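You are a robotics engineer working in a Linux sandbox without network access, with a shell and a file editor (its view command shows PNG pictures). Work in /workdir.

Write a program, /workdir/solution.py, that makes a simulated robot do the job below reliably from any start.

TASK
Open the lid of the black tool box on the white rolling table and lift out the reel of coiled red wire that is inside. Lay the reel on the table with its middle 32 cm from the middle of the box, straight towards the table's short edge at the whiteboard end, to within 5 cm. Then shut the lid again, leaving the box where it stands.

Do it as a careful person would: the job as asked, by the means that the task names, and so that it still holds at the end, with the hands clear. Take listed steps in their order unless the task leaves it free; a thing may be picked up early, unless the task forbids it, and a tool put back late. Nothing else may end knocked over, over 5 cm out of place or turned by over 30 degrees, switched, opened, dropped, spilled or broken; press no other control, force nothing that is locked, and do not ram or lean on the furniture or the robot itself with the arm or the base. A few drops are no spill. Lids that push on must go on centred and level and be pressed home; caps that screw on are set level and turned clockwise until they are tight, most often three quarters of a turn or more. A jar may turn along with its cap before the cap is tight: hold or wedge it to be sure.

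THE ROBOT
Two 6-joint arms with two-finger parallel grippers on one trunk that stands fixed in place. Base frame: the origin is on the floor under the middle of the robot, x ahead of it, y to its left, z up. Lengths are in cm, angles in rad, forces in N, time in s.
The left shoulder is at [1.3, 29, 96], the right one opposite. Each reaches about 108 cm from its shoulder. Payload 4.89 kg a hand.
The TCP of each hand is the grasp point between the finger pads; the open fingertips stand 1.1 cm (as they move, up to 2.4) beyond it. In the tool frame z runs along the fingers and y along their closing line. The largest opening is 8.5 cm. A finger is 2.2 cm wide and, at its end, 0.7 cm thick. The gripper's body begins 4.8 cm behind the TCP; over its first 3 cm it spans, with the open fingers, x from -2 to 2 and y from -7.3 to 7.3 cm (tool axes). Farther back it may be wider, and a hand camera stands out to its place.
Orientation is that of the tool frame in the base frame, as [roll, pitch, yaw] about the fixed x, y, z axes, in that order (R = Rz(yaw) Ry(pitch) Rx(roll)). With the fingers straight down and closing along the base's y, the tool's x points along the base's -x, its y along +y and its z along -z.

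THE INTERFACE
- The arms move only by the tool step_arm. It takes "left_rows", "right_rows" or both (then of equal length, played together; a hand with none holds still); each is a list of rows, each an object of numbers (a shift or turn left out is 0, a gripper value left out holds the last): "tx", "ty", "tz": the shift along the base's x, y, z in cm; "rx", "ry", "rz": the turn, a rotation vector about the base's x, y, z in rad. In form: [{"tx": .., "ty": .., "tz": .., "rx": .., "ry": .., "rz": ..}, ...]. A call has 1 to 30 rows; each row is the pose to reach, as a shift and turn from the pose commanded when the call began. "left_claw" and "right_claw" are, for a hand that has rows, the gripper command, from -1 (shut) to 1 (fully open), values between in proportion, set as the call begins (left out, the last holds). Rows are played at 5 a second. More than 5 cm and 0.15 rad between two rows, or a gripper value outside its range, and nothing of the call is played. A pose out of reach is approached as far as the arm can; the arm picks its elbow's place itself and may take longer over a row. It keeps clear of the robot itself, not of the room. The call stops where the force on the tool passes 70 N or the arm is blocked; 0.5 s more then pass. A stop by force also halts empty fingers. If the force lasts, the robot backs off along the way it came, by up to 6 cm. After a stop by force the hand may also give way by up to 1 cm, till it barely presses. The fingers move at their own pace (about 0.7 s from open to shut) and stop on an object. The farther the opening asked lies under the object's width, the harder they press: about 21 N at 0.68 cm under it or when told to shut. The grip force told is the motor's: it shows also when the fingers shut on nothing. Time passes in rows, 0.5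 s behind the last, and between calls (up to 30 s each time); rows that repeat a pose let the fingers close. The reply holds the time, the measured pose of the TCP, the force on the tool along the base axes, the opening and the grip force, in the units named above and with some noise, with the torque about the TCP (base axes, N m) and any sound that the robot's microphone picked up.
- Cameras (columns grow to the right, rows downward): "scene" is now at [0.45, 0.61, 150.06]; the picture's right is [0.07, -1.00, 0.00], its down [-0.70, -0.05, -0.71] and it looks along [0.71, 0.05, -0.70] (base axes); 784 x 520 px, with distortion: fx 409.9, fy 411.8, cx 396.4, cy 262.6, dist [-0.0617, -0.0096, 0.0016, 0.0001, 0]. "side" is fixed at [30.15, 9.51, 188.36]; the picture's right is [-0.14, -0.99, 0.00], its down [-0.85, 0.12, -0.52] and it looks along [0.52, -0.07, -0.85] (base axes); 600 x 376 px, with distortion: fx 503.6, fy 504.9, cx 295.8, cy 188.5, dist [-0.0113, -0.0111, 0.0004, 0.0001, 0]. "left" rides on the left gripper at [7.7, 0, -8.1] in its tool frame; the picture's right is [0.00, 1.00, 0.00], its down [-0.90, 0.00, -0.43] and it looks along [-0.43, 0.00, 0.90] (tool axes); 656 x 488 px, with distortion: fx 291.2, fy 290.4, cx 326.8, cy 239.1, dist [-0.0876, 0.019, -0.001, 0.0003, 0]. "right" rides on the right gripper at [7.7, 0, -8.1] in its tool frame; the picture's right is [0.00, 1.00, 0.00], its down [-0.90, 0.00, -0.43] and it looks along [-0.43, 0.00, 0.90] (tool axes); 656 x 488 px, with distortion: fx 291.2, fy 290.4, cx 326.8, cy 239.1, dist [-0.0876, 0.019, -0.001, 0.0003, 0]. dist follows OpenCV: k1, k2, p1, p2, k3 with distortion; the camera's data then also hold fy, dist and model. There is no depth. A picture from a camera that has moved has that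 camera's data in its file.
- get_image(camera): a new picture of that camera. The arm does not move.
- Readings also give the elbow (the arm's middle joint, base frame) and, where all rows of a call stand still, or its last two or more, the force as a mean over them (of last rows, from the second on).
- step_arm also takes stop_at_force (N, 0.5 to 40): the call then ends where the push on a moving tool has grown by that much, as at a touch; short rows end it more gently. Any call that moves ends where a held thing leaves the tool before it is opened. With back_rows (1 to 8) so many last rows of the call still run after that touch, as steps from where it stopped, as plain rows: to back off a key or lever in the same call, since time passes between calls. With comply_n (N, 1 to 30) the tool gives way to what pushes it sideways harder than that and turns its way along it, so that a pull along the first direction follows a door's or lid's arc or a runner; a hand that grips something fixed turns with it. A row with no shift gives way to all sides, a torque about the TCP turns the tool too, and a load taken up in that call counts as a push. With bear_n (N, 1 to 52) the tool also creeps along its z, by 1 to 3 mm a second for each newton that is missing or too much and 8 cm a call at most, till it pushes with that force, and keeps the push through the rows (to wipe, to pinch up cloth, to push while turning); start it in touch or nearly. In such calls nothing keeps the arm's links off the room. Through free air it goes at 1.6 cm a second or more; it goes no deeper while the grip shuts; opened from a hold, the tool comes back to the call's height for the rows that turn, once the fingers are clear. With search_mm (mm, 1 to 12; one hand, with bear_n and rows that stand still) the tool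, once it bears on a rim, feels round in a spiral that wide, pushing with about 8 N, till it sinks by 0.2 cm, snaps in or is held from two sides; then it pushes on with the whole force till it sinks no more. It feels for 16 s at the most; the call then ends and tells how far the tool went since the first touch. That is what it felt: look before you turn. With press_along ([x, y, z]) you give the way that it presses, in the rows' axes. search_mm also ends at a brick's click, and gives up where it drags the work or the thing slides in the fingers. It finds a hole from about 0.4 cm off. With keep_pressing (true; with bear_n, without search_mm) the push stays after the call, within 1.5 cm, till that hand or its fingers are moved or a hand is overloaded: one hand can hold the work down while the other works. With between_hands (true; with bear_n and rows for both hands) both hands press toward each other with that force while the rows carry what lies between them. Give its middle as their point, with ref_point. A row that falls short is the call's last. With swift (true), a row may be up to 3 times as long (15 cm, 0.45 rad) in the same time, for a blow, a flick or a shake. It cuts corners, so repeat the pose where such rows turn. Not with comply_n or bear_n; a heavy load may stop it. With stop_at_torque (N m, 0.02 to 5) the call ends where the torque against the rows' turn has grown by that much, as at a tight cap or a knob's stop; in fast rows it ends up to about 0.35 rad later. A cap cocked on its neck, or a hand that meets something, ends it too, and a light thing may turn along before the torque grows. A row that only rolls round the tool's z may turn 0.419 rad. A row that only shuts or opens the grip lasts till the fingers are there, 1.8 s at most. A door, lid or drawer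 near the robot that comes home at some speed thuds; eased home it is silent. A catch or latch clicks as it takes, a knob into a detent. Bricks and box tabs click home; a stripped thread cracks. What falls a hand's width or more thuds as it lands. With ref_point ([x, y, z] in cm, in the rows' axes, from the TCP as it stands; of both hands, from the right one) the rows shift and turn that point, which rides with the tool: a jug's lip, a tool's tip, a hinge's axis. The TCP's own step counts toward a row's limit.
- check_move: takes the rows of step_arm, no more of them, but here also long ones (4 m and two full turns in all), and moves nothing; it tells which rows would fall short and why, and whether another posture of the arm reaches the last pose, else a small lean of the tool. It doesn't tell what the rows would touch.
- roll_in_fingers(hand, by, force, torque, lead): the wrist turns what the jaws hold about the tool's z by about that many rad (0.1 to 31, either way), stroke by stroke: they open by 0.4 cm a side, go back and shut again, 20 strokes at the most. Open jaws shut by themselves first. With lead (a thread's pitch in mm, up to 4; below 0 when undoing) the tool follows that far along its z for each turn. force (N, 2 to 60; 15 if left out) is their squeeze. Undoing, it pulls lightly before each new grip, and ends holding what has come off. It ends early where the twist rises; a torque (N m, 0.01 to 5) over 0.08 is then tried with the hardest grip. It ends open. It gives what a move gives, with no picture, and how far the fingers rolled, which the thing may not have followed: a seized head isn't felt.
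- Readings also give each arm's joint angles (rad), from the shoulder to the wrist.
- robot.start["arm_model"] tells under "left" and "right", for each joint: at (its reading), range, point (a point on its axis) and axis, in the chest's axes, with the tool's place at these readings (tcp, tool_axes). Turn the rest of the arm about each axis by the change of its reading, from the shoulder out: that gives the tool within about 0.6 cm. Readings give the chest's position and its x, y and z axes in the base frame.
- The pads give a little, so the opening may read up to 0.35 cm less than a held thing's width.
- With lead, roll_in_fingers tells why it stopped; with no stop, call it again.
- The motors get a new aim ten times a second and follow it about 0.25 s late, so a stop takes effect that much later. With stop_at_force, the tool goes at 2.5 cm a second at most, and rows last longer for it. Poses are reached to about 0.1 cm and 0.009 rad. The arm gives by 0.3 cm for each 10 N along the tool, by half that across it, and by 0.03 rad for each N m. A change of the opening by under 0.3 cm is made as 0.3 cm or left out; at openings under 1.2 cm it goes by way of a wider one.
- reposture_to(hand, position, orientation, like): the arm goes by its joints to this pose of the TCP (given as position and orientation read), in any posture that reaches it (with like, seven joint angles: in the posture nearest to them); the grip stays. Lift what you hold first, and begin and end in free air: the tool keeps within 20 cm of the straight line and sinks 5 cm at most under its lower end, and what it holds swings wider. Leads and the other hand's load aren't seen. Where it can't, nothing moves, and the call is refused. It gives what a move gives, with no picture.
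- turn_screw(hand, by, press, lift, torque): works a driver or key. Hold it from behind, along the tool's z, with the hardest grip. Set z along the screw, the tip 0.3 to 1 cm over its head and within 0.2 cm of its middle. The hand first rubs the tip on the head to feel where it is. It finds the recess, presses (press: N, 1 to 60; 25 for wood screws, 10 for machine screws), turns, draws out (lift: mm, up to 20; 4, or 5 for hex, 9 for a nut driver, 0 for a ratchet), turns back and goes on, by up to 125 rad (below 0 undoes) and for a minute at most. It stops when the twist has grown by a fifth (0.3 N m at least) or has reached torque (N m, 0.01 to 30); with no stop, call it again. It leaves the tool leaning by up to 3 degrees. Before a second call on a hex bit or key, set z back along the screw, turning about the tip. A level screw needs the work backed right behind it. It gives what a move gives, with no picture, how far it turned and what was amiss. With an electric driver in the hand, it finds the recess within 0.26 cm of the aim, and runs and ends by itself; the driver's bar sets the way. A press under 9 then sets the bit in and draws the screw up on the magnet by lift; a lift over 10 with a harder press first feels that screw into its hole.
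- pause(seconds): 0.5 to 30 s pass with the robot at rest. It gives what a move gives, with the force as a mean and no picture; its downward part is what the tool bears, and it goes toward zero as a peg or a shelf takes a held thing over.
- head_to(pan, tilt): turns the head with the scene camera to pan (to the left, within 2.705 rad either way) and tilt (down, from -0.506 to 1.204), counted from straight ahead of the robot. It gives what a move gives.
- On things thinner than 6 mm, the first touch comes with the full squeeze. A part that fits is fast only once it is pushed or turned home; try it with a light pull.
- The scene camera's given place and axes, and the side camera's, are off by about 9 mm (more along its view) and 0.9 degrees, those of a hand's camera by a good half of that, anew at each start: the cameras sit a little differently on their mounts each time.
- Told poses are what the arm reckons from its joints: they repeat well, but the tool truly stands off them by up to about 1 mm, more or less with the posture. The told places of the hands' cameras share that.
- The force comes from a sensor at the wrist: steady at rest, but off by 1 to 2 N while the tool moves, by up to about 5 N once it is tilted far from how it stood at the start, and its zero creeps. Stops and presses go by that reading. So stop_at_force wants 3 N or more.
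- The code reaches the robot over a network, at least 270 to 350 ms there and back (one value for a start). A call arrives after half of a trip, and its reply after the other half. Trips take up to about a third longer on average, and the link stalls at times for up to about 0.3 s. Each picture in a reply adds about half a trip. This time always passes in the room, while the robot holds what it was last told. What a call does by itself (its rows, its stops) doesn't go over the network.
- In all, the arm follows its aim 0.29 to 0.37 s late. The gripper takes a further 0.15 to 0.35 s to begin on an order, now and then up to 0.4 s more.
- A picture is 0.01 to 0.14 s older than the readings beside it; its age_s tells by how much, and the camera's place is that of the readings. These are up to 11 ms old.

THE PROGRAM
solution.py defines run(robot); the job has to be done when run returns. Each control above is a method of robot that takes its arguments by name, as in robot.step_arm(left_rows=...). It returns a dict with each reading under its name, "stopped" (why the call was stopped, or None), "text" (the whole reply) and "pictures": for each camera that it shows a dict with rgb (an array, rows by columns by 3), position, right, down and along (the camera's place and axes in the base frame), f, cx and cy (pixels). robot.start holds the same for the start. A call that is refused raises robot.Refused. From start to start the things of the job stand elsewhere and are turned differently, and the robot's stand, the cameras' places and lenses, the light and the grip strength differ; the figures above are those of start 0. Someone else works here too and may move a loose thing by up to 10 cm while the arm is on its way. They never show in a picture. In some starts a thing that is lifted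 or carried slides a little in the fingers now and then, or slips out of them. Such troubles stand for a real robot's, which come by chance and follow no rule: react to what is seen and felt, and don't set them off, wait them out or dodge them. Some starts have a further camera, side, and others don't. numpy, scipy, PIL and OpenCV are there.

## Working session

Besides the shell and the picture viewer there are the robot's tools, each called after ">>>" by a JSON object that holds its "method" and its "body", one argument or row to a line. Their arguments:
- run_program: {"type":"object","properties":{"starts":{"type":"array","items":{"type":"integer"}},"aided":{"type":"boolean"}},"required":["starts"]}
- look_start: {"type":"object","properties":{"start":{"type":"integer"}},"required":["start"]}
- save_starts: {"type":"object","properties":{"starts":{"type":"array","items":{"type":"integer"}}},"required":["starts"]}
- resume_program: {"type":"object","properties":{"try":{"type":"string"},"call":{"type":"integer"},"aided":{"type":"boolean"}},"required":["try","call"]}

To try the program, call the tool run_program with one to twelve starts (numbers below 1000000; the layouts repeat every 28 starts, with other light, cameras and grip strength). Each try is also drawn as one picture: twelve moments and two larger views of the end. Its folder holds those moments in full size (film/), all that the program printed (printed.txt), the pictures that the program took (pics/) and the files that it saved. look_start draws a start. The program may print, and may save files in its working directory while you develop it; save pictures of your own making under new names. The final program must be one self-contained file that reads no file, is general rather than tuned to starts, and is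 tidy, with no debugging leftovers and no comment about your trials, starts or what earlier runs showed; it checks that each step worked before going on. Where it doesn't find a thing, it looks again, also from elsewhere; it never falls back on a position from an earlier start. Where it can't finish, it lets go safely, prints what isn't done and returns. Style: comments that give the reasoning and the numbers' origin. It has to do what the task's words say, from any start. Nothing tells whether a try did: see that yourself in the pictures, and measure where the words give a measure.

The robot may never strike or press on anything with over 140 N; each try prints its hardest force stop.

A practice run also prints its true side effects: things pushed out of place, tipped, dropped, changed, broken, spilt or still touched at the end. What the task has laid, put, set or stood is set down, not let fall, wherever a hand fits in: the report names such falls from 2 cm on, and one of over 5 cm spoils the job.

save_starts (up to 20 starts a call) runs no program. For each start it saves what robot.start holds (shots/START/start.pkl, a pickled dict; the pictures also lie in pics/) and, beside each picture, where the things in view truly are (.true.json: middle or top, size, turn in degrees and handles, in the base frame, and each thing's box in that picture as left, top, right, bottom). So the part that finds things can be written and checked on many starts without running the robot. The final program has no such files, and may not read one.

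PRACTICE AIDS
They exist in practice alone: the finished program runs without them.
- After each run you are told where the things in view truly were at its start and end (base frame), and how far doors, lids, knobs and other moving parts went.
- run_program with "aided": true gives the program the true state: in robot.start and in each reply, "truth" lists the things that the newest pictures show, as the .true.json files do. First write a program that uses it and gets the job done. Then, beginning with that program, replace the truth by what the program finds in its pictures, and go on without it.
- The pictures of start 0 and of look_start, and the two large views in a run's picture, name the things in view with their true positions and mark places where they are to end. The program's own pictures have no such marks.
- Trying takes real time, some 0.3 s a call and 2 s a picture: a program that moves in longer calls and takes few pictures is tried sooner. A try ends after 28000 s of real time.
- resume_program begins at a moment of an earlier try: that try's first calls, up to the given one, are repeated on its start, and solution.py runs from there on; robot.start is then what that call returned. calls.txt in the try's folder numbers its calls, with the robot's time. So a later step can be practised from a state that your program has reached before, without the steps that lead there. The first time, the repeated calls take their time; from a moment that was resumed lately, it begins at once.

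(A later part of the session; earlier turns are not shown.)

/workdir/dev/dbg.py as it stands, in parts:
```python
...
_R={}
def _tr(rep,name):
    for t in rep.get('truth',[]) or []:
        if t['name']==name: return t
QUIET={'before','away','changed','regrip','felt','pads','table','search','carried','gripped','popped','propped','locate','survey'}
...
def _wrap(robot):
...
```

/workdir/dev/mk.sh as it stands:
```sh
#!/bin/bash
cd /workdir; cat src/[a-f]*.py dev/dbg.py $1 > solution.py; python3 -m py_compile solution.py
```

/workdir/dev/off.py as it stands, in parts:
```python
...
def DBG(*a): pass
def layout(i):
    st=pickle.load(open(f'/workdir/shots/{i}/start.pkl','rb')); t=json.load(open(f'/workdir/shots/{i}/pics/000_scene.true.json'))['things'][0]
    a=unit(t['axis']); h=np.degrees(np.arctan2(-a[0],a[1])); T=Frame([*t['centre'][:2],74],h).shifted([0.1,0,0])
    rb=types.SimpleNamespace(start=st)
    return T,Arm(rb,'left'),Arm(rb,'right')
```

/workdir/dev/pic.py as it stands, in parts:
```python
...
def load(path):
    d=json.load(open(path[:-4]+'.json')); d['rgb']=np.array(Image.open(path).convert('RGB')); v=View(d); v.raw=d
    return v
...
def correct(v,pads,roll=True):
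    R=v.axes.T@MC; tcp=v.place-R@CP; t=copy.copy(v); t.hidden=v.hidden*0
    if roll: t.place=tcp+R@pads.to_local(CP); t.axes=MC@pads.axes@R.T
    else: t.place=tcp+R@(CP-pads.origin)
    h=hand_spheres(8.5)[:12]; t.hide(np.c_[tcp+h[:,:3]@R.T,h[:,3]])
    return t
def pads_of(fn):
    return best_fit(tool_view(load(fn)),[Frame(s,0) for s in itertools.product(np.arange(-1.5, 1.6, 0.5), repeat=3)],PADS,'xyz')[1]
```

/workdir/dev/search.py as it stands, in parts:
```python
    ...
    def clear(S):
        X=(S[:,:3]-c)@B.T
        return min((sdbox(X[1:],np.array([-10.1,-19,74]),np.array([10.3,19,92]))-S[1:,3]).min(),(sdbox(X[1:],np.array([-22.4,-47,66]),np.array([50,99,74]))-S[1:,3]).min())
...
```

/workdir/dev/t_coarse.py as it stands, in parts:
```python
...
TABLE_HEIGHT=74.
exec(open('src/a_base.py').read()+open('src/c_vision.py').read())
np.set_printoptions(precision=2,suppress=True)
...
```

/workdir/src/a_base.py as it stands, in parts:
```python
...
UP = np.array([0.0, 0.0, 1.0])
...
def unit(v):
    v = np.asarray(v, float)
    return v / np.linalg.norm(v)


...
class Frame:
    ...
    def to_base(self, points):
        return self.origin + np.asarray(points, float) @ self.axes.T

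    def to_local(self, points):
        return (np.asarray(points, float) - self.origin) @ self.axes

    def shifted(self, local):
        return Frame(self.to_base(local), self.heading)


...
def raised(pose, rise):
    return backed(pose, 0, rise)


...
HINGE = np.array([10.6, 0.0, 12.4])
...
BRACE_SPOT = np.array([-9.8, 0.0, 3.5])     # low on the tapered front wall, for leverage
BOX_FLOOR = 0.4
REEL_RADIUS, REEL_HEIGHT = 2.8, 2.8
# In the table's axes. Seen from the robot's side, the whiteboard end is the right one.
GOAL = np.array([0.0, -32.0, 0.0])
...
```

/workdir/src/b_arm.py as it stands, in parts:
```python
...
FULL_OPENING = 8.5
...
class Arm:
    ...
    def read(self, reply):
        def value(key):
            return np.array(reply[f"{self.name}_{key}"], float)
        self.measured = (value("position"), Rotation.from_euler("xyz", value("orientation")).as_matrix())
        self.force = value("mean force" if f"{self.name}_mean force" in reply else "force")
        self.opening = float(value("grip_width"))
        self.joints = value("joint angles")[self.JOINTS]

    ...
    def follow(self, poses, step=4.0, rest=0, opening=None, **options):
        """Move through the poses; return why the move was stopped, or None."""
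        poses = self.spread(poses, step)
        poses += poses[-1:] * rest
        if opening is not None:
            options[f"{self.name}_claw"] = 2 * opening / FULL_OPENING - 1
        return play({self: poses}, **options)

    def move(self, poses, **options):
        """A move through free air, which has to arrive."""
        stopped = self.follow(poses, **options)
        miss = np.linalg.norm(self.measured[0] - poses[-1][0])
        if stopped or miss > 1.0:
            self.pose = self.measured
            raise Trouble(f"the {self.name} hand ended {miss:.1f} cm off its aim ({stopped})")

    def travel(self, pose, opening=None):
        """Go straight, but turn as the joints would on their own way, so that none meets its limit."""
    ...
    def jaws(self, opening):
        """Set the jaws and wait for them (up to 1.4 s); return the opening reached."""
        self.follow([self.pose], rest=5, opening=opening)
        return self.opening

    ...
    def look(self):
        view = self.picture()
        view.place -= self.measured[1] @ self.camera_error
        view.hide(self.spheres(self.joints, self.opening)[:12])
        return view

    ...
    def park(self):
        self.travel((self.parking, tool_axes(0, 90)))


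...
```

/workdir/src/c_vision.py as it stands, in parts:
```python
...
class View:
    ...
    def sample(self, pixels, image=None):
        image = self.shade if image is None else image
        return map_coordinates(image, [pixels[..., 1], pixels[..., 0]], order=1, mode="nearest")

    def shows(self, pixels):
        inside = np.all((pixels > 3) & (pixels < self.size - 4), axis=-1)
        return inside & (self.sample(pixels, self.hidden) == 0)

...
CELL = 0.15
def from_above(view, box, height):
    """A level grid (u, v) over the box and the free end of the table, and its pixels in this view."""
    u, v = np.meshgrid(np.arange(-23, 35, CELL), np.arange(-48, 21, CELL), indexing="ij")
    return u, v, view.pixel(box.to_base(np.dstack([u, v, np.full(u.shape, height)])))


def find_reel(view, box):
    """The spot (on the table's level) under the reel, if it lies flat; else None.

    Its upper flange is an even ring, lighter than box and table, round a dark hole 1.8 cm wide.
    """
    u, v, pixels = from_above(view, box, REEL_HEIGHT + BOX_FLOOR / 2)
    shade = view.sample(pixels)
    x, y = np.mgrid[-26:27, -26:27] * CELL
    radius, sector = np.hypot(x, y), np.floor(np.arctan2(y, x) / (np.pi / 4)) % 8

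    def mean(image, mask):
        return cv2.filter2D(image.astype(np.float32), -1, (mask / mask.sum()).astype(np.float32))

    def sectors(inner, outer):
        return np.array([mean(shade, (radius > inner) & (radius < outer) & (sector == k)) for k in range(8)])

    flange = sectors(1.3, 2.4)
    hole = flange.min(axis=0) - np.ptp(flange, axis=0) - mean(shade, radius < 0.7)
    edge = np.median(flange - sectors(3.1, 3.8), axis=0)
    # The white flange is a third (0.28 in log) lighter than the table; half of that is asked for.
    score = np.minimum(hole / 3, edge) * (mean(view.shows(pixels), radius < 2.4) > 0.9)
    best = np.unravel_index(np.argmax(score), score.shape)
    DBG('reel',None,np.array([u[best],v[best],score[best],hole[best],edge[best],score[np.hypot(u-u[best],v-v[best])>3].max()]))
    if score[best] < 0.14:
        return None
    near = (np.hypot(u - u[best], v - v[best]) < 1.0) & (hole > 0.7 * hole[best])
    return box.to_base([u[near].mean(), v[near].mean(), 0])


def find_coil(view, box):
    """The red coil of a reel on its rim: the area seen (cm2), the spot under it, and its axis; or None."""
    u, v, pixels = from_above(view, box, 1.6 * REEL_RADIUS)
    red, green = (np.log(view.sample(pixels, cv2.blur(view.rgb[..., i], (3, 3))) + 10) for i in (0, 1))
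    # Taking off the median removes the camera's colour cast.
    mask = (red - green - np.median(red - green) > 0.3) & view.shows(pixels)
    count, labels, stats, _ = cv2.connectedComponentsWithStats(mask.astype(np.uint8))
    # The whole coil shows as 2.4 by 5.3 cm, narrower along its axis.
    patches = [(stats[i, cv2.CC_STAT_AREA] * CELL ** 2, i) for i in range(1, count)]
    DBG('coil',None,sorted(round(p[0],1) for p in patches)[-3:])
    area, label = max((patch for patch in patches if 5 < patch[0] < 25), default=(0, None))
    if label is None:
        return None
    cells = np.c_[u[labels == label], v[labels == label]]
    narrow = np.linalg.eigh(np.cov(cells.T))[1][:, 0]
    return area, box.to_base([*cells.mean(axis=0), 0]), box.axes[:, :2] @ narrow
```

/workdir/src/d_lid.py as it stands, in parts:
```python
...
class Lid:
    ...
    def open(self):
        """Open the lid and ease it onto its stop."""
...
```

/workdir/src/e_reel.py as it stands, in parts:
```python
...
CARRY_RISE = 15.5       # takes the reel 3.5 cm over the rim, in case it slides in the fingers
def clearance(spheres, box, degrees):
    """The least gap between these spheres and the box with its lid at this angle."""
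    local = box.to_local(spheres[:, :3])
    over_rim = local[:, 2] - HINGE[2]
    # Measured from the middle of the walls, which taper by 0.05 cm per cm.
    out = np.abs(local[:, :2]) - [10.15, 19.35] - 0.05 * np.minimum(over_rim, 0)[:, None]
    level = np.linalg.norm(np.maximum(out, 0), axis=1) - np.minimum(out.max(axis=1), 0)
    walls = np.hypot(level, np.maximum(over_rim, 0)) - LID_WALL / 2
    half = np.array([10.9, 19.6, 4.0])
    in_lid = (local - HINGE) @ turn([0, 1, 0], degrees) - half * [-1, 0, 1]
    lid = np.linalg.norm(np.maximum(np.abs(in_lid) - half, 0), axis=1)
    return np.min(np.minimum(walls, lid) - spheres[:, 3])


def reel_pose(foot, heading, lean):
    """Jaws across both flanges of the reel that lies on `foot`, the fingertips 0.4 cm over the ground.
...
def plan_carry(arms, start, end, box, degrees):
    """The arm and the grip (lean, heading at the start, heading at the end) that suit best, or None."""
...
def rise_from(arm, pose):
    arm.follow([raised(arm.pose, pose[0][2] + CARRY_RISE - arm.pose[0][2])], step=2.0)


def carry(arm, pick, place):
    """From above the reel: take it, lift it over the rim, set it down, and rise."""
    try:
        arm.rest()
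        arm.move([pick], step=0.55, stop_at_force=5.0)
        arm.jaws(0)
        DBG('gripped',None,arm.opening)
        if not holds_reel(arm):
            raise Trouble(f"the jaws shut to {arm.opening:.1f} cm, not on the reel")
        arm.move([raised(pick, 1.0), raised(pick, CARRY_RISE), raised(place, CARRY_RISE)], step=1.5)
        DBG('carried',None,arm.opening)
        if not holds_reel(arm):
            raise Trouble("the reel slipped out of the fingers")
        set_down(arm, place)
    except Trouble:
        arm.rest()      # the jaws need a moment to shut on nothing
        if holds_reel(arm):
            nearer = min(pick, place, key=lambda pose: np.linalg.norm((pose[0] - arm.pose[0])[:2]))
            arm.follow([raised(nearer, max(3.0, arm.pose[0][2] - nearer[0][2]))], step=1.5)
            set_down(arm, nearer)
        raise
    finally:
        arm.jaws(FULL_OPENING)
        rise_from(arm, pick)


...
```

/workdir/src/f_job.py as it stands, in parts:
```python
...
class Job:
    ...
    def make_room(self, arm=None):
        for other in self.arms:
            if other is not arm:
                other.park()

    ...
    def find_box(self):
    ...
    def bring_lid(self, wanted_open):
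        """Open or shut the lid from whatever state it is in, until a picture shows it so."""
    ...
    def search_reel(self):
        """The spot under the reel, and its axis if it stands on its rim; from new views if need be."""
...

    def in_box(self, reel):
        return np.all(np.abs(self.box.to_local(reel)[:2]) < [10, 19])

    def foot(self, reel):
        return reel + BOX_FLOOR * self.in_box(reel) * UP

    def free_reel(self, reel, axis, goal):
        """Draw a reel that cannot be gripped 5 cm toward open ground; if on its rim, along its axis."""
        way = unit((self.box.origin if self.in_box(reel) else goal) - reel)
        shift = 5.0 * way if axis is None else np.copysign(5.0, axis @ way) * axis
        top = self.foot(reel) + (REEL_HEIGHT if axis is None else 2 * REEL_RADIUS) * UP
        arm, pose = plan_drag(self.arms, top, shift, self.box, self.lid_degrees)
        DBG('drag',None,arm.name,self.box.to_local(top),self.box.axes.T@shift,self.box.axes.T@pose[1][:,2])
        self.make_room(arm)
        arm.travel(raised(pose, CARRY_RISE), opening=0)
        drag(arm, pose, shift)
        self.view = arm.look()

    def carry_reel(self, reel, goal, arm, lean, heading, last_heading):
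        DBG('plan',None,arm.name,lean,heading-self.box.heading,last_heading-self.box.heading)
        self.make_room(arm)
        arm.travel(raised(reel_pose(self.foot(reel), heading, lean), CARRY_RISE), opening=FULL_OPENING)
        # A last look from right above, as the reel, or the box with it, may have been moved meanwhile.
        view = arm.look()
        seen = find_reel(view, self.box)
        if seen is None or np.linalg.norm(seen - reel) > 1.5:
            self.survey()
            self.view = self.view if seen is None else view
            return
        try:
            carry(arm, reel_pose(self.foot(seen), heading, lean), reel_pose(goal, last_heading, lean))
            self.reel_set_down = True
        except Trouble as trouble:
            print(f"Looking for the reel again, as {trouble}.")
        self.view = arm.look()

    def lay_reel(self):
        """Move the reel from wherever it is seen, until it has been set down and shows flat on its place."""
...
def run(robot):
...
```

View /workdir/dev/rim_133.png

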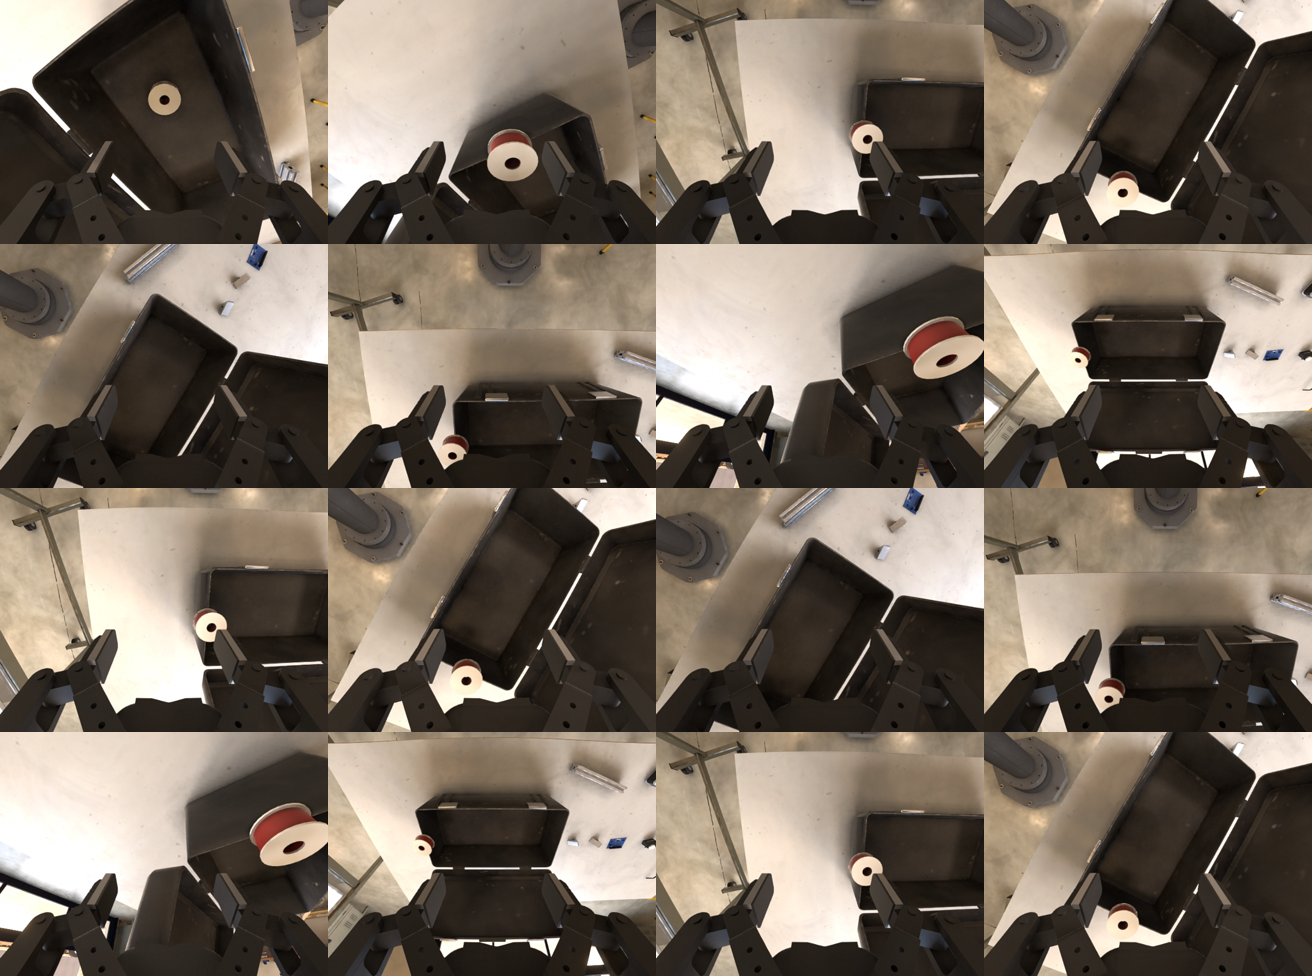

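```bash
cd /workdir && python3 - <<'EOF'
def sub(path, old, new):
    s = open(path).read()
    assert s.count(old) == 1, (path, old, s.count(old))
    open(path, 'w').write(s.replace(old, new))

s = open('src/c_vision.py').read()
a = s.index('def find_reel(view, box):'); b = s.index('def find_coil(view, box):')
new = '''def flange_likeness(view, pixels):
    """For each cell of such a grid: how much it looks like the reel's middle, and like its hole alone.

    The upper flange is an even ring, lighter than box and table, round a dark hole 1.8 cm wide.
    """
    shade = view.sample(pixels)
    x, y = np.mgrid[-26:27, -26:27] * CELL
    radius, sector = np.hypot(x, y), np.floor(np.arctan2(y, x) / (np.pi / 4)) % 8

    def mean(image, mask):
        return cv2.filter2D(image.astype(np.float32), -1, (mask / mask.sum()).astype(np.float32))

    def sectors(inner, outer):
        return np.array([mean(shade, (radius > inner) & (radius < outer) & (sector == k)) for k in range(8)])

    flange = sectors(1.3, 2.4)
    hole = flange.min(axis=0) - np.ptp(flange, axis=0) - mean(shade, radius < 0.7)
    edge = np.median(flange - sectors(3.1, 3.8), axis=0)
    return np.minimum(hole / 3, edge) * (mean(view.shows(pixels), radius < 2.4) > 0.9), hole


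def find_reel(view, box):
    """The spot on which the reel lies flat: on the table, in the box or on top of its wall; else None."""
    # The white flange is a third (0.28 in log) lighter than the table; half of that is asked for.
    best, spot = 0.14, None
    for on_wall in (False, True):
        u, v, pixels = from_above(view, box, REEL_HEIGHT + (HINGE[2] if on_wall else BOX_FLOOR / 2))
        score, hole = flange_likeness(view, pixels)
        if on_wall:
            score *= np.abs(beyond_wall(u, v)) < 1.5
        cell = np.unravel_index(np.argmax(score), score.shape)
        DBG('reel',None,on_wall,np.array([u[cell],v[cell],score[cell],hole[cell]]))
        if score[cell] > best:
            near = (np.hypot(u - u[cell], v - v[cell]) < 1.0) & (hole > 0.7 * hole[cell])
            middle = u[near].mean(), v[near].mean()
            best, spot = score[cell], box.to_base([*middle, HINGE[2] if on_wall else ground(*middle)])
    return spot


'''
open('src/c_vision.py', 'w').write(s[:a] + new + s[b:])
sub('src/c_vision.py', '''    return area, box.to_base([*cells.mean(axis=0), 0]), box.axes[:, :2] @ narrow''',
'''    middle = cells.mean(axis=0)
    return area, box.to_base([*middle, ground(*middle)]), box.axes[:, :2] @ narrow''')
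sub('src/a_base.py', '''BOX_FLOOR = 0.4
''', '''BOX_FLOOR = 0.4
BOX_WALLS = np.array([10.15, 19.35])        # u and v of the walls' middles, at their top
''')
open('src/a_base.py', 'a').write('''

def beyond_wall(u, v):
    """How far outside the box's walls this place is; below 0 inside."""
    return np.maximum(np.abs(u) - BOX_WALLS[0], np.abs(v) - BOX_WALLS[1])


def ground(u, v):
    """The height of what a thing lies on at this place."""
    return BOX_FLOOR if beyond_wall(u, v) < 0 else 0.0
''')
sub('src/e_reel.py', "np.abs(local[:, :2]) - [10.15, 19.35] - 0.05", "np.abs(local[:, :2]) - BOX_WALLS - 0.05")
sub('src/e_reel.py', '''        arm.move([raised(pick, 1.0), raised(pick, CARRY_RISE), raised(place, CARRY_RISE)], step=1.5)
''', '''        rise = place[0][2] + CARRY_RISE - pick[0][2]
        arm.move([raised(pick, 1.0), raised(pick, rise), raised(place, CARRY_RISE)], step=1.5)
''')
sub('src/e_reel.py', '''        arm.jaws(FULL_OPENING)
        rise_from(arm, pick)''', '''        arm.jaws(FULL_OPENING)
        rise_from(arm, place)''')
sub('src/f_job.py', '''    def in_box(self, reel):
        return np.all(np.abs(self.box.to_local(reel)[:2]) < [10, 19])

    def foot(self, reel):
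        return reel + BOX_FLOOR * self.in_box(reel) * UP

''', '')
sub('src/f_job.py', '''        way = unit((self.box.origin if self.in_box(reel) else goal) - reel)
''', '''        inside = beyond_wall(*self.box.to_local(reel)[:2]) < 0
        way = unit(((self.box.origin if inside else goal) - reel) * [1, 1, 0])
''')
s = open('src/f_job.py').read()
s = s.replace('self.foot(reel)', 'reel').replace('self.foot(seen)', 'seen')
open('src/f_job.py', 'w').write(s)
EOF
grep -n 'foot\|in_box' src/*.py; cat dev/off.py; sed -n '/def search_reel/,$p' src/f_job.py
```

```text
src/d_lid.py:142:        """Pinch the lip and lift it bit by bit while the hands squeeze the box between lip and foot.
src/e_reel.py:22:def reel_pose(foot, heading, lean):
src/e_reel.py:23:    """Jaws across both flanges of the reel that lies on `foot`, the fingertips 0.4 cm over the ground.
src/e_reel.py:30:    return foot - pads * [1, 1, 0] + (0.4 - corners[:, 2].min()) * UP, axes
import sys,pickle,json,time,glob,types
src=''.join(open(f).read() for f in sorted(glob.glob('/workdir/src/[a-f]*.py')))
exec(src)
np.set_printoptions(precision=2,suppress=True,linewidth=170)
def DBG(*a): pass
def layout(i):
    st=pickle.load(open(f'/workdir/shots/{i}/start.pkl','rb')); t=json.load(open(f'/workdir/shots/{i}/pics/000_scene.true.json'))['things'][0]
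    a=unit(t['axis']); h=np.degrees(np.arctan2(-a[0],a[1])); T=Frame([*t['centre'][:2],74],h).shifted([0.1,0,0])
    rb=types.SimpleNamespace(start=st)
    return T,Arm(rb,'left'),Arm(rb,'right')
    def search_reel(self):
        """The spot under the reel, and its axis if it stands on its rim; from new views if need be."""
        coils = []
        for view in itertools.chain([self.view], self.hand_views(REEL_LOOKS, self.nearest(GOAL / 2))):
            reel = find_reel(view, self.box)
            if reel is not None:
                return reel, None
            coils += filter(None, [find_coil(view, self.box)])
        if not coils:
            raise Trouble("the reel is not in sight")
        return max(coils, key=lambda coil: coil[0])[1:]

    def free_reel(self, reel, axis, goal):
        """Draw a reel that cannot be gripped 5 cm toward open ground; if on its rim, along its axis."""
        inside = beyond_wall(*self.box.to_local(reel)[:2]) < 0
        way = unit(((self.box.origin if inside else goal) - reel) * [1, 1, 0])
        shift = 5.0 * way if axis is None else np.copysign(5.0, axis @ way) * axis
        top = reel + (REEL_HEIGHT if axis is None else 2 * REEL_RADIUS) * UP
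        arm, pose = plan_drag(self.arms, top, shift, self.box, self.lid_degrees)
        DBG('drag',None,arm.name,self.box.to_local(top),self.box.axes.T@shift,self.box.axes.T@pose[1][:,2])
        self.make_room(arm)
        arm.travel(raised(pose, CARRY_RISE), opening=0)
        drag(arm, pose, shift)
        self.view = arm.look()

    def carry_reel(self, reel, goal, arm, lean, heading, last_heading):
        DBG('plan',None,arm.name,lean,heading-self.box.heading,last_heading-self.box.heading)
        self.make_room(arm)
        arm.travel(raised(reel_pose(reel, heading, lean), CARRY_RISE), opening=FULL_OPENING)
        # A last look from right above, as the reel, or the box with it, may have been moved meanwhile.
        view = arm.look()
        seen = find_reel(view, self.box)
        if seen is None or np.linalg.norm(seen - reel) > 1.5:
            self.survey()
            self.view = self.view if seen is None else view
            return
        try:
            carry(arm, reel_pose(seen, heading, lean), reel_pose(goal, last_heading, lean))
            self.reel_set_down = True
        except Trouble as trouble:
            print(f"Looking for the reel again, as {trouble}.")
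        self.view = arm.look()

    def lay_reel(self):
        """Move the reel from wherever it is seen, until it has been set down and shows flat on its place."""
        for _ in range(2 * TRIES):
            goal = Frame(self.box.origin, self.table_heading).to_base(GOAL)
            reel, axis = self.search_reel()
            # 2 cm here leave 3 cm of the tolerance for the error of the pictures.
            if self.reel_set_down and axis is None and np.linalg.norm(reel - goal) < 2.0:
                return
            self.reel_set_down = False
            plan = axis is None and plan_carry(self.arms, reel, goal, self.box, self.lid_degrees)
            if plan:
                self.carry_reel(reel, goal, *plan)
            else:
                self.free_reel(reel, axis, goal)
        raise Trouble("the reel would not stay on its place")


def run(robot):
    _wrap(robot) # DBG
    job = Job(robot)
    steps = [("find the box", job.find_box),
             ("open the lid", lambda: job.bring_lid(True)),
             ("lay the reel on the table", job.lay_reel),
             ("shut the lid", lambda: job.bring_lid(False)),
             ("see that the reel is still on its place", job.lay_reel)]
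    for index, (_, step) in enumerate(steps):
        try:
            step()
        except Trouble as trouble:
            print(f"Stopped, as {trouble}. Not done:", "; ".join(name for name, _ in steps[index:]))
            break
    else:
        print("The reel lies on its place and the lid is shut.")
    # Each step lets go and draws back even when it fails, so the way to the parking places is free.
    for arm in job.arms:
        try:
            arm.park()
        except Trouble as trouble:
            print(f"Not parked, as {trouble}.")
```

```bash
cd /workdir && cat > dev/t_wall.py <<'EOF'
exec(open('/workdir/dev/pic.py').read())
import multiprocessing as mp
LOG=[]
def DBG(label,lid=None,*m):
    if label=='reel': LOG.append(m)
def one(run):
    start=int(run.split('start')[1]); T=layout(start%28)[0]; out=[]
    pads={n:pads_of(glob.glob(f'{run}/pics/00[1-9]_{n}.png')[0]) for n in ('left','right')}
    ps=[p for p in sorted(glob.glob(run+'/pics/*.png')) if int(p.split('/')[-1][:3])>20 and 'scene' not in p][:22]
    for p in ps:
        n='left' if 'left' in p else 'right'
        v=correct(load(p),pads[n],roll=False); LOG.clear(); t=time.time(); r=find_reel(v,T)
        out.append((p[5:],LOG[0][1].copy(),LOG[1][1].copy(),None if r is None else T.to_local(r),time.time()-t))
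    return out
runs=sorted(glob.glob(sys.argv[1]))
with mp.Pool(4) as P: res=P.map(one,runs)
for out in res:
    if '133' in out[0][0]:
        for o in out: print(*o)
print('highest on-wall scores elsewhere:')
rest=[o for out in res for o in out if '133' not in o[0]]
for o in sorted(rest,key=lambda o:-o[2][2])[:8]: print(*o)
print(len(rest))
EOF
nproc; time python3 dev/t_wall.py 'runs/04[12]_start*'
```

```text
2
042_start133/pics/081_right.png [-0.05 -8.4   0.54  1.61] [-3.8  20.85  0.11  0.33] [ 0.02 -8.37  0.4 ] 0.8135576248168945
042_start133/pics/086_right.png [ 0.1  -8.25  0.64  1.92] [-23.   -48.    -0.    -1.22] [ 0.15 -8.2   0.4 ] 0.8693768978118896
042_start133/pics/097_right.png [-23.   -22.05   0.01   0.04] [ -0.05 -20.1    0.54   1.61] [ -0.01 -20.18  12.4 ] 0.9829866886138916
042_start133/pics/102_right.png [  4.45 -15.45   0.11   0.38] [ -0.8  -20.25   0.06   0.18] None 0.7254624366760254
042_start133/pics/106_right.png [  0.55 -42.3    0.01   0.47] [ -0.05 -19.8    0.62   1.86] [ -0.2  -19.73  12.4 ] 0.7535731792449951
042_start133/pics/111_right.png [  0.55 -26.25   0.01   0.47] [-23. -48.   0.   0.] None 0.4192166328430176
042_start133/pics/116_right.png [ 10.9  -23.4    0.3    0.95] [ -0.8  -20.25   0.06   0.17] [ 10.8  -23.91   0.  ] 0.4124610424041748
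042_start133/pics/120_right.png [-23. -48.   0.   0.] [  0.25 -20.25   0.55   1.65] [  0.29 -20.25  12.4 ] 0.418865442276001
042_start133/pics/125_right.png [  8.95 -26.85   0.13   0.54] [ -0.2  -19.8    0.53   1.58] [ -0.28 -19.95  12.4 ] 0.4213855266571045
042_start133/pics/129_right.png [  4.45 -15.45   0.06   0.19] [ -0.8  -20.25   0.07   0.21] None 0.5063209533691406
042_start133/pics/134_right.png [  0.55 -42.3    0.01   0.37] [ -0.05 -19.8    0.62   1.89] [ -0.18 -19.73  12.4 ] 0.5141627788543701
042_start133/pics/138_right.png [  0.7  -26.4    0.01   0.63] [-23. -48.   0.   0.] None 0.5018727779388428
042_start133/pics/143_right.png [ 11.35 -23.7    0.25   0.78] [ -0.65 -20.25   0.17   0.5 ] [ 10.93 -23.91   0.  ] 0.4998900890350342
042_start133/pics/147_right.png [ 33.25 -21.9    0.     0.  ] [  0.25 -20.25   0.57   1.7 ] [  0.29 -20.25  12.4 ] 0.5048534870147705
042_start133/pics/152_right.png [  8.95 -26.85   0.12   0.62] [ -0.2  -19.8    0.53   1.67] [ -0.27 -19.97  12.4 ] 0.49170851707458496
042_start133/pics/156_right.png [  4.45 -15.45   0.1    0.3 ] [ -0.65 -20.4    0.12   0.36] None 0.4938836097717285
042_start133/pics/161_right.png [  0.4  -42.3    0.01   0.43] [ -0.05 -19.65   0.62   1.85] [ -0.22 -19.72  12.4 ] 0.520763635635376
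042_start133/pics/165_right.png [  0.55 -26.4    0.01   0.61] [-23. -48.   0.   0.] None 0.5080134868621826
042_start133/pics/169_right.png [ 10.9  -23.55   0.27   0.96] [-23. -48.   0.   0.] [ 10.77 -24.01   0.  ] 0.50545334815979
042_start133/pics/174_right.png [ 33.25 -19.65   0.     0.  ] [  0.4  -20.25   0.55   1.65] [  0.31 -20.26  12.4 ] 0.5071945190429688
042_start133/pics/178_right.png [  8.95 -26.85   0.13   0.55] [ -0.2  -19.8    0.55   1.65] [ -0.26 -19.99  12.4 ] 0.4977452754974365
042_start133/pics/183_right.png [  4.45 -15.45   0.12   0.38] [ -0.8  -20.25   0.07   0.22] None 0.5002222061157227
highest on-wall scores elsewhere:
041_start112/pics/108_left.png [ -0.05 -31.95   0.27   0.84] [-3.05 20.85  0.15  0.46] [  0.41 -31.94   0.  ] 1.1216375827789307
042_start134/pics/082_left.png [-0.05 -7.95  0.44  1.32] [-3.5  20.85  0.15  0.44] [-0.01 -7.95  0.4 ] 0.8796844482421875
041_start113/pics/082_left.png [-0.05 -7.95  0.51  1.53] [-3.65 20.85  0.15  0.44] [-0.06 -7.96  0.4 ] 1.1191020011901855
041_start114/pics/089_left.png [ 0.1  -8.1   0.56  1.69] [-4.1  20.85  0.14  0.41] [ 0.1  -8.13  0.4 ] 1.1685199737548828
041_start112/pics/084_left.png [ 0.7  -8.1   0.5   1.49] [-3.05 20.85  0.14  0.41] [ 0.64 -8.06  0.4 ] 1.2009994983673096
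041_start113/pics/106_left.png [ -0.5  -31.5    0.34   1.16] [-3.65 20.85  0.14  0.41] [ -0.05 -31.5    0.  ] 1.1749074459075928
041_start122/pics/106_right.png [  0.25 -31.95   0.35   1.07] [-3.8  20.85  0.13  0.39] [  0.51 -32.18   0.  ] 0.7839086055755615
041_start122/pics/082_right.png [ 0.1  -8.25  0.53  1.59] [-3.8  20.85  0.13  0.38] [ 0.03 -8.32  0.4 ] 0.8025767803192139
125
real	0m53.399s
user	1m35.561s
sys	0m2.222s
```

```bash
cd /workdir && python3 - <<'EOF'
def sub(path, old, new):
    s = open(path).read()
    assert s.count(old) == 1, (path, old, s.count(old))
    open(path, 'w').write(s.replace(old, new))
sub('src/c_vision.py', '''    # The white flange is a third (0.28 in log) lighter than the table; half of that is asked for.
    best, spot = 0.14, None
    for on_wall in (False, True):
''', '''    best, spot = 0.0, None
    # The white flange is 0.28 (in log) lighter than the table, twice that over the wall; half is asked for.
    for on_wall, least in ((False, 0.14), (True, 0.28)):
''')
sub('src/c_vision.py', "        if score[cell] > best:\n", "        if score[cell] > max(least, best):\n")
EOF
cat > dev/r10.py <<'EOF'

import os,random
QUIET|={'reel','coil','plan','landed','lip','open','catch','top','dragged'}
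def run(robot):
    _wrap(robot); _R['pics']=False
    random.seed(os.urandom(4))
    job=Job(robot)
    job.find_box(); job.bring_lid(True)
    box=job.box
    def where(arm=None):
        for cam in ([arm.name] if arm else [])+['scene']:
            t=_tr(robot.get_image(camera=cam),'wire reel')
            if t: return box.to_local(t['centre'])
    for k in range(5):
        off=round(random.uniform(-22.6,-16.6),1)
        reel,axis=job.search_reel()
        plan=plan_carry(job.arms,box.to_base([0,-8,0.4]),box.to_base(GOAL),box,105)
        arm,lean,h0,h1=plan; job.make_room(arm)
        pick=reel_pose(reel,h0 if k==0 else h1,lean)
        hm=h0+((h1-h0+180)%360-180)/2
        place=reel_pose(box.to_base([random.uniform(-.5,.5),off,0]),hm,lean)
        arm.travel(raised(pick,CARRY_RISE),opening=8.5)
        pick=reel_pose(find_reel(arm.look(),box),h0 if k==0 else h1,lean)
        arm.move([raised(pick,4)]); arm.move([pick],step=.6,stop_at_force=6.0); arm.jaws(0)
        arm.move([raised(pick,1),raised(pick,CARRY_RISE),raised(place,CARRY_RISE)],step=2.5)
        arm.follow([arm.shifted(-1.5*box.left)],step=1.5,rest=4,opening=7.0); arm.jaws(8.5)
        print('DROP',off,'->',where(arm),flush=True)
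        job.reel_set_down=False; job.view=arm.look()
        try: job.lay_reel()
        except Trouble as e:
            print('FAILED',e,where()); break
        print('   ok',where())
    for arm in job.arms: arm.park()
EOF
dev/mk.sh dev/r10.py
```

```text
(no output)
```

>>> {"method": "run_program", "body": {
  "starts": [0,1,2,3,7,10,11,15,18,21,22,27],
  "aided": true
}}

```text
start 0: the program crashed; ended at 162 s after 72 calls; force stops 0; side effects: none; picture: runs/043_start0/film.png
truly, at the start (base frame, cm): tool box lid middle [86.5, 9.6, 90.7], turned to -0.0 degrees (shut 0.0, open 105.0)
truly, at the end (base frame, cm): tool box lid middle [99.1, -2.9, 95.7], turned to 105.0 degrees (shut 0.0, open 105.0); wire reel middle [81.1, 3.7, 75.8], turned -133.0 degrees; tool box middle [86.8, 9.5, 80.1], turned -135.0 degrees; rolling table middle [114.5, 18.4, 39.5], turned -135.0 degrees; corner bracket middle [114.4, 26.4, 75.6], turned -110.0 degrees; aluminium profile middle [97.7, 42.9, 77.0], turned -152.0 degrees; aluminium profile middle [97.7, 43.0, 75.0], turned -152.0 degrees
truly, parts that move: tool box lid turns from 0 (shut) to 105 (open) degrees: -0 at the start, -0 to 105 on the way, 105 at the end
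Traceback (most recent call last):
  File "solution.py", line 1310, in run
    arm.move([raised(pick,1),raised(pick,CARRY_RISE),raised(place,CARRY_RISE)],step=2.5)
    ~~~~~~~~^^^^^^^^^^^^^^^^^^^^^^^^^^^^^^^^^^^^^^^^^^^^^^^^^^^^^^^^^^^^^^^^^^^^^^^^^^^^
  File "solution.py", line 256, in move
    raise Trouble(f"the {self.name} hand ended {miss:.1f} cm off its aim ({stopped})")
<run_path>.Trouble: the left hand ended 14.6 cm off its aim (stopped in row 5 (left hand): the held thing left the tool; the commanded pose is now the measured one)

start 1: the program ran to its end; ended at 564 s after 229 calls; force stops 0; side effects: wire s1 was dropped, not set down; wire reel was let fall 14 cm into its place; picture: runs/043_start1/film.png
truly, at the start (base frame, cm): tool box lid middle [84.9, 32.2, 90.7], turned to -0.0 degrees (shut 0.0, open 105.0); rolling table top top [98.5, 58.2, 74.0], turned -90.0 degrees
truly, at the end (base frame, cm): tool box lid middle [102.6, 32.2, 95.7], turned to 105.0 degrees (shut 0.0, open 105.0); wire reel middle [88.1, 9.8, 75.4], turned 69.0 degrees
truly, parts that move: tool box lid turns from 0 (shut) to 105 (open) degrees: -0 at the start, -0 to 105 on the way, 105 at the end
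DROP -18.4 -> [  0.   -27.21   1.29]
   ok [  0.42 -32.11   1.29]
   >> 237.0 heard: thud
DROP -20.0 -> [  3.18 -22.     1.29]
FAILED the reel would not stay on its place [  3.18 -22.     1.29]

start 2: the program ran to its end; ended at 318 s after 129 calls; force stops 0; side effects: wire s1 was dropped, not set down; picture: runs/043_start2/film.png
truly, at the start (base frame, cm): tool box lid middle [88.5, 13.0, 90.7], turned to -0.0 degrees (shut 0.0, open 105.0); rolling table top top [102.1, 39.0, 74.0], turned -90.0 degrees
truly, at the end (base frame, cm): tool box lid middle [106.3, 13.0, 95.7], turned to 105.0 degrees (shut 0.0, open 105.0); wire reel middle [112.5, -7.6, 76.8], turned 2.0 degrees; rolling table top top [102.1, 39.0, 74.0], turned -90.0 degrees
truly, parts that move: tool box lid turns from 0 (shut) to 105 (open) degrees: -0 at the start, -0 to 105 on the way, 105 at the end
   >> 172.5 heard: thud
DROP -18.5 -> [  0.27 -12.49   1.73]
   ok [  0.56 -31.99   1.33]
   >> 260.9 heard: thud
DROP -21.2 -> [ 23.91 -20.49   2.73]
FAILED the reel is out of reach [ 23.91 -20.49   2.73]

start 3: the program crashed; ended at 457 s after 188 calls; force stops 0; side effects: wire s1 was dropped, not set down; picture: runs/043_start3/film.png
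truly, at the start (base frame, cm): tool box lid middle [80.7, 8.4, 90.7], turned to -0.0 degrees (shut 0.0, open 105.0); rolling table top top [108.7, 17.2, 74.0], turned -135.0 degrees
truly, at the end (base frame, cm): tool box lid middle [93.3, -3.9, 95.7], turned to 105.0 degrees (shut 0.0, open 105.0); wire reel middle [58.2, -14.1, 75.4], turned -28.0 degrees; rolling table top top [108.7, 17.2, 74.0], turned -135.0 degrees; tool box middle [81.0, 8.5, 80.1], turned -135.0 degrees
truly, parts that move: tool box lid turns from 0 (shut) to 105 (open) degrees: -0 at the start, -0 to 105 on the way, 105 at the end
   >> 163.1 heard: thud
DROP -19.9 -> [ -1.74 -27.3    1.39]
   ok [ -0.22 -31.7    1.39]
   >> 236.7 heard: thud
DROP -21.1 -> [  3.42 -27.7    1.39]
   ok [ -0.22 -31.7    1.39]
   >> 310.4 heard: thud
DROP -20.4 -> [ -0.42 -22.5    1.39]
   ok [ -0.43 -31.48   1.39]
   >> 384.5 heard: thud
DROP -19.5 -> [  0.2  -23.99   1.39]
   ok [ -0.36 -31.69   1.39]
Traceback (most recent call last):
  File "solution.py", line 1310, in run
    arm.move([raised(pick,1),raised(pick,CARRY_RISE),raised(place,CARRY_RISE)],step=2.5)
    ~~~~~~~~^^^^^^^^^^^^^^^^^^^^^^^^^^^^^^^^^^^^^^^^^^^^^^^^^^^^^^^^^^^^^^^^^^^^^^^^^^^^
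  File "solution.py", line 256, in move
    raise Trouble(f"the {self.name} hand ended {miss:.1f} cm off its aim ({stopped})")
<run_path>.Trouble: the left hand ended 13.3 cm off its aim (stopped in row 6 (left hand): the held thing left the tool; the commanded pose is now the measured one)

start 7: the program crashed; ended at 165 s after 69 calls; force stops 0; side effects: none; picture: runs/043_start7/film.png
truly, at the start (base frame, cm): tool box lid middle [84.9, 28.1, 90.7], turned to -0.0 degrees (shut 0.0, open 105.0); rolling table top top [98.5, 54.1, 74.0], turned -90.0 degrees
truly, at the end (base frame, cm): tool box lid middle [102.4, 28.2, 95.7], turned to 105.0 degrees (shut 0.0, open 105.0); wire reel middle [84.9, 20.0, 75.8], turned -92.0 degrees; rolling table top top [98.5, 54.1, 74.0], turned -90.0 degrees; tool box middle [85.0, 28.1, 80.1], turned -90.0 degrees; rolling table middle [98.5, 54.1, 39.5], turned -90.0 degrees; corner bracket middle [92.8, 59.7, 75.6], turned -65.0 degrees; aluminium profile middle [69.2, 59.5, 77.0], turned -107.0 degrees; aluminium profile middle [69.2, 59.6, 75.0], turned -107.0 degrees
truly, parts that move: tool box lid turns from 0 (shut) to 105 (open) degrees: -0 at the start, -0 to 105 on the way, 105 at the end
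Traceback (most recent call last):
  File "solution.py", line 1310, in run
    arm.move([raised(pick,1),raised(pick,CARRY_RISE),raised(place,CARRY_RISE)],step=2.5)
    ~~~~~~~~^^^^^^^^^^^^^^^^^^^^^^^^^^^^^^^^^^^^^^^^^^^^^^^^^^^^^^^^^^^^^^^^^^^^^^^^^^^^
  File "solution.py", line 256, in move
    raise Trouble(f"the {self.name} hand ended {miss:.1f} cm off its aim ({stopped})")
<run_path>.Trouble: the left hand ended 10.2 cm off its aim (stopped in row 5 (left hand): the held thing left the tool; the commanded pose is now the measured one)

start 10: the program ran to its end; ended at 504 s after 222 calls; force stops 0; side effects: wire s1 was dropped, not set down; wire reel was let fall 13 cm into its place; picture: runs/043_start10/film.png
truly, at the start (base frame, cm): tool box lid middle [84.9, -10.4, 90.7], turned to -0.0 degrees (shut 0.0, open 105.0); rolling table top top [98.5, 15.6, 74.0], turned -90.0 degrees
truly, at the end (base frame, cm): tool box lid middle [102.6, -10.5, 95.7], turned to 105.0 degrees (shut 0.0, open 105.0); wire reel middle [84.3, -41.9, 75.4], turned 136.0 degrees; rolling table top top [98.5, 15.6, 74.0], turned -90.0 degrees
truly, parts that move: tool box lid turns from 0 (shut) to 105 (open) degrees: -0 at the start, -0 to 105 on the way, 105 at the end
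   >> 166.4 heard: thud
DROP -17.2 -> [  0.42 -16.51   1.79]
   ok [ -0.64 -32.12   1.39]
   >> 248.4 heard: thud
DROP -21.8 -> [  0.25 -27.12   1.39]
   ok [ -0.54 -31.92   1.39]
DROP -20.8 -> [ -0.05 -28.92   1.39]
   ok [ -0.54 -32.02   1.39]
   >> 372.9 heard: thud
DROP -17.2 -> [  0.31 -13.82   1.79]
   ok [ -0.54 -32.02   1.39]
   >> 447.3 heard: thud
DROP -18.0 -> [ -0.49 -14.02   1.79]
   ok [ -0.64 -31.92   1.39]

start 11: the program ran to its end; ended at 575 s after 241 calls; force stops 0; side effects: wire s1 was dropped, not set down; picture: runs/043_start11/film.png
truly, at the start (base frame, cm): tool box lid middle [84.9, 2.1, 90.7], turned to -0.0 degrees (shut 0.0, open 105.0); rolling table top top [98.5, 28.1, 74.0], turned -90.0 degrees
truly, at the end (base frame, cm): tool box lid middle [102.6, 1.8, 95.7], turned to 105.0 degrees (shut 0.0, open 105.0); wire reel middle [85.1, -30.0, 75.4], turned -76.0 degrees; rolling table top top [98.5, 28.1, 74.0], turned -90.0 degrees
truly, parts that move: tool box lid turns from 0 (shut) to 105 (open) degrees: -0 at the start, -0 to 105 on the way, 105 at the end
   >> 171.9 heard: thud
DROP -21.4 -> [ -7.58 -23.56   2.69]
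drag right [ -7.53 -23.91   5.6 ] [4.67 1.8  0.  ] [ 0.    0.53 -0.85]
   ok [  0.55 -31.74   1.29]
   >> 311.2 heard: thud
DROP -19.8 -> [ -2.87 -23.89   1.29]
   ok [  0.55 -31.84   1.29]
DROP -17.3 -> [  3.04 -11.49   1.69]
   ok [  0.45 -32.04   1.29]
DROP -19.2 -> [  1.35 -12.12   1.69]
   ok [  0.66 -32.13   1.29]
   >> 519.5 heard: thud
DROP -17.9 -> [  2.97 -13.7    1.69]
   ok [  0.55 -31.93   1.29]

start 15: the program ran to its end; ended at 555 s after 220 calls; force stops 0; side effects: wire s1 was dropped, not set down; picture: runs/043_start15/film.png
truly, at the start (base frame, cm): tool box lid middle [89.9, 33.6, 90.7], turned to -0.0 degrees (shut 0.0, open 105.0); rolling table top top [103.5, 59.4, 74.0], turned -90.0 degrees
truly, at the end (base frame, cm): tool box lid middle [107.6, 33.6, 95.7], turned to 105.0 degrees (shut 0.0, open 105.0); wire reel middle [90.6, 1.6, 75.4], turned 148.0 degrees; rolling table top top [103.5, 59.4, 74.0], turned -90.0 degrees
truly, parts that move: tool box lid turns from 0 (shut) to 105 (open) degrees: -0 at the start, -0 to 105 on the way, 105 at the end
DROP -17.4 -> [ -2.92 -10.8    1.76]
   ok [  0.43 -32.01   1.36]
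   >> 257.0 heard: thud
DROP -18.7 -> [ -0.02 -12.91   1.76]
   ok [  0.43 -32.21   1.36]
   >> 325.4 heard: thud
DROP -21.7 -> [ -0.05 -24.31   1.36]
   ok [  0.73 -31.91   1.36]
   >> 412.1 heard: thud
DROP -18.9 -> [ -0.42 -11.81   1.76]
   ok [  0.33 -32.21   1.36]
DROP -19.0 -> [ 0.09 -6.31  1.76]
   ok [  0.53 -32.11   1.36]

start 18: the program crashed; ended at 294 s after 128 calls; force stops 0; side effects: none; picture: runs/043_start18/film.png
truly, at the start (base frame, cm): tool box lid middle [81.6, 18.0, 90.7], turned to -0.0 degrees (shut 0.0, open 105.0); rolling table top top [95.2, 44.0, 74.0], turned -90.0 degrees
truly, at the end (base frame, cm): tool box lid middle [99.3, 17.7, 95.7], turned to 105.0 degrees (shut 0.0, open 105.0); wire reel middle [81.2, -14.2, 75.4], turned 94.0 degrees; tool box middle [81.9, 17.7, 80.1], turned -90.0 degrees
truly, parts that move: tool box lid turns from 0 (shut) to 105 (open) degrees: -0 at the start, -0 to 105 on the way, 105 at the end
   >> 164.7 heard: thud
DROP -21.6 -> [ -0.16 -26.03   1.34]
   >> 195.4 heard: thud
Looking for the reel again, as the right hand ended 0.1 cm off its aim (stopped in row 15 (right hand): the held thing left the tool; the commanded pose is now the measured one).
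Looking for the reel again, as the right hand ended 0.1 cm off its aim (stopped in row 7 (right hand): the held thing left the tool; the commanded pose is now the measured one).
   ok [ -0.07 -32.03   1.34]
Traceback (most recent call last):
  File "solution.py", line 1310, in run
    arm.move([raised(pick,1),raised(pick,CARRY_RISE),raised(place,CARRY_RISE)],step=2.5)
    ~~~~~~~~^^^^^^^^^^^^^^^^^^^^^^^^^^^^^^^^^^^^^^^^^^^^^^^^^^^^^^^^^^^^^^^^^^^^^^^^^^^^
  File "solution.py", line 256, in move
    raise Trouble(f"the {self.name} hand ended {miss:.1f} cm off its aim ({stopped})")
<run_path>.Trouble: the right hand ended 15.6 cm off its aim (stopped in row 5 (right hand): the held thing left the tool; the commanded pose is now the measured one)

start 21: the program ran to its end; ended at 482 s after 215 calls; force stops 0; side effects: wire s1 was dropped, not set down; picture: runs/043_start21/film.png
truly, at the start (base frame, cm): tool box lid middle [84.9, -1.0, 90.7], turned to -0.0 degrees (shut 0.0, open 105.0); rolling table top top [98.5, 25.0, 74.0], turned -90.0 degrees
truly, at the end (base frame, cm): tool box lid middle [102.6, -1.0, 95.7], turned to 105.0 degrees (shut 0.0, open 105.0); wire reel middle [84.9, -32.8, 75.4], turned -53.0 degrees; rolling table top top [98.5, 25.0, 74.0], turned -90.0 degrees
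truly, parts that move: tool box lid turns from 0 (shut) to 105 (open) degrees: -0 at the start, -0 to 105 on the way, 105 at the end
   >> 159.2 heard: thud
DROP -22.6 -> [ -0.45 -23.64   1.33]
   ok [ -0.04 -31.64   1.33]
   >> 221.6 heard: thud
DROP -21.6 -> [ -0.15 -23.84   1.33]
   ok [ -0.04 -31.64   1.33]
   >> 283.9 heard: thud
DROP -17.6 -> [ -0.16 -15.54   1.73]
   ok [  0.16 -32.04   1.33]
   >> 357.4 heard: thud
DROP -19.1 -> [  0.94 -10.84   1.73]
   ok [  0.16 -32.24   1.33]
   >> 425.9 heard: thud
DROP -19.8 -> [ -2.16 -12.35   1.73]
   ok [ -0.14 -32.14   1.33]

start 22: the program ran to its end; ended at 539 s after 223 calls; force stops 0; side effects: wire s1 was dropped, not set down; picture: runs/043_start22/film.png
truly, at the start (base frame, cm): tool box lid middle [84.9, 18.4, 90.7], turned to -0.0 degrees (shut 0.0, open 105.0); rolling table top top [98.5, 44.4, 74.0], turned -90.0 degrees
truly, at the end (base frame, cm): tool box lid middle [102.7, 18.4, 95.7], turned to 105.0 degrees (shut 0.0, open 105.0); wire reel middle [84.7, -13.8, 75.4], turned -103.0 degrees; rolling table top top [98.5, 44.4, 74.0], turned -90.0 degrees
truly, parts that move: tool box lid turns from 0 (shut) to 105 (open) degrees: -0 at the start, -0 to 105 on the way, 105 at the end
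   >> 167.4 heard: thud
DROP -17.1 -> [  1.01 -13.28   1.73]
   ok [  0.05 -31.88   1.33]
   >> 233.6 heard: thud
DROP -19.7 -> [ -0.57 -23.68   1.33]
   ok [ -0.25 -31.78   1.33]
DROP -17.6 -> [-0.1  -7.28  1.73]
   ok [  0.05 -31.88   1.33]
   >> 404.9 heard: thud
DROP -17.4 -> [  0.11 -11.08   1.73]
   ok [  0.05 -31.78   1.33]
   >> 471.5 heard: thud
DROP -22.2 -> [  0.53 -23.48   1.33]
   ok [ -0.15 -31.78   1.33]

start 27: the program crashed; ended at 233 s after 102 calls; force stops 0; side effects: wire reel was let fall 2 cm into its place; picture: runs/043_start27/film.png
truly, at the start (base frame, cm): tool box lid middle [84.9, -0.7, 90.7], turned to -0.0 degrees (shut 0.0, open 105.0); rolling table top top [98.5, 25.3, 74.0], turned -90.0 degrees
truly, at the end (base frame, cm): tool box lid middle [102.6, -0.7, 95.7], turned to 105.0 degrees (shut 0.0, open 105.0); wire reel middle [85.2, -32.7, 75.4], turned -94.0 degrees; rolling table top top [98.5, 25.3, 74.0], turned -90.0 degrees; tool box middle [85.2, -0.6, 80.1], turned -90.0 degrees
truly, parts that move: tool box lid turns from 0 (shut) to 105 (open) degrees: -0 at the start, -0 to 105 on the way, 105 at the end
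   >> 171.4 heard: thud
DROP -22.4 -> [ -0.55 -23.82   1.29]
   ok [  0.14 -31.92   1.29]
Traceback (most recent call last):
  File "solution.py", line 1310, in run
    arm.move([raised(pick,1),raised(pick,CARRY_RISE),raised(place,CARRY_RISE)],step=2.5)
    ~~~~~~~~^^^^^^^^^^^^^^^^^^^^^^^^^^^^^^^^^^^^^^^^^^^^^^^^^^^^^^^^^^^^^^^^^^^^^^^^^^^^
  File "solution.py", line 256, in move
    raise Trouble(f"the {self.name} hand ended {miss:.1f} cm off its aim ({stopped})")
<run_path>.Trouble: the right hand ended 11.2 cm off its aim (stopped in row 5 (right hand): the held thing left the tool; the commanded pose is now the measured one)
```

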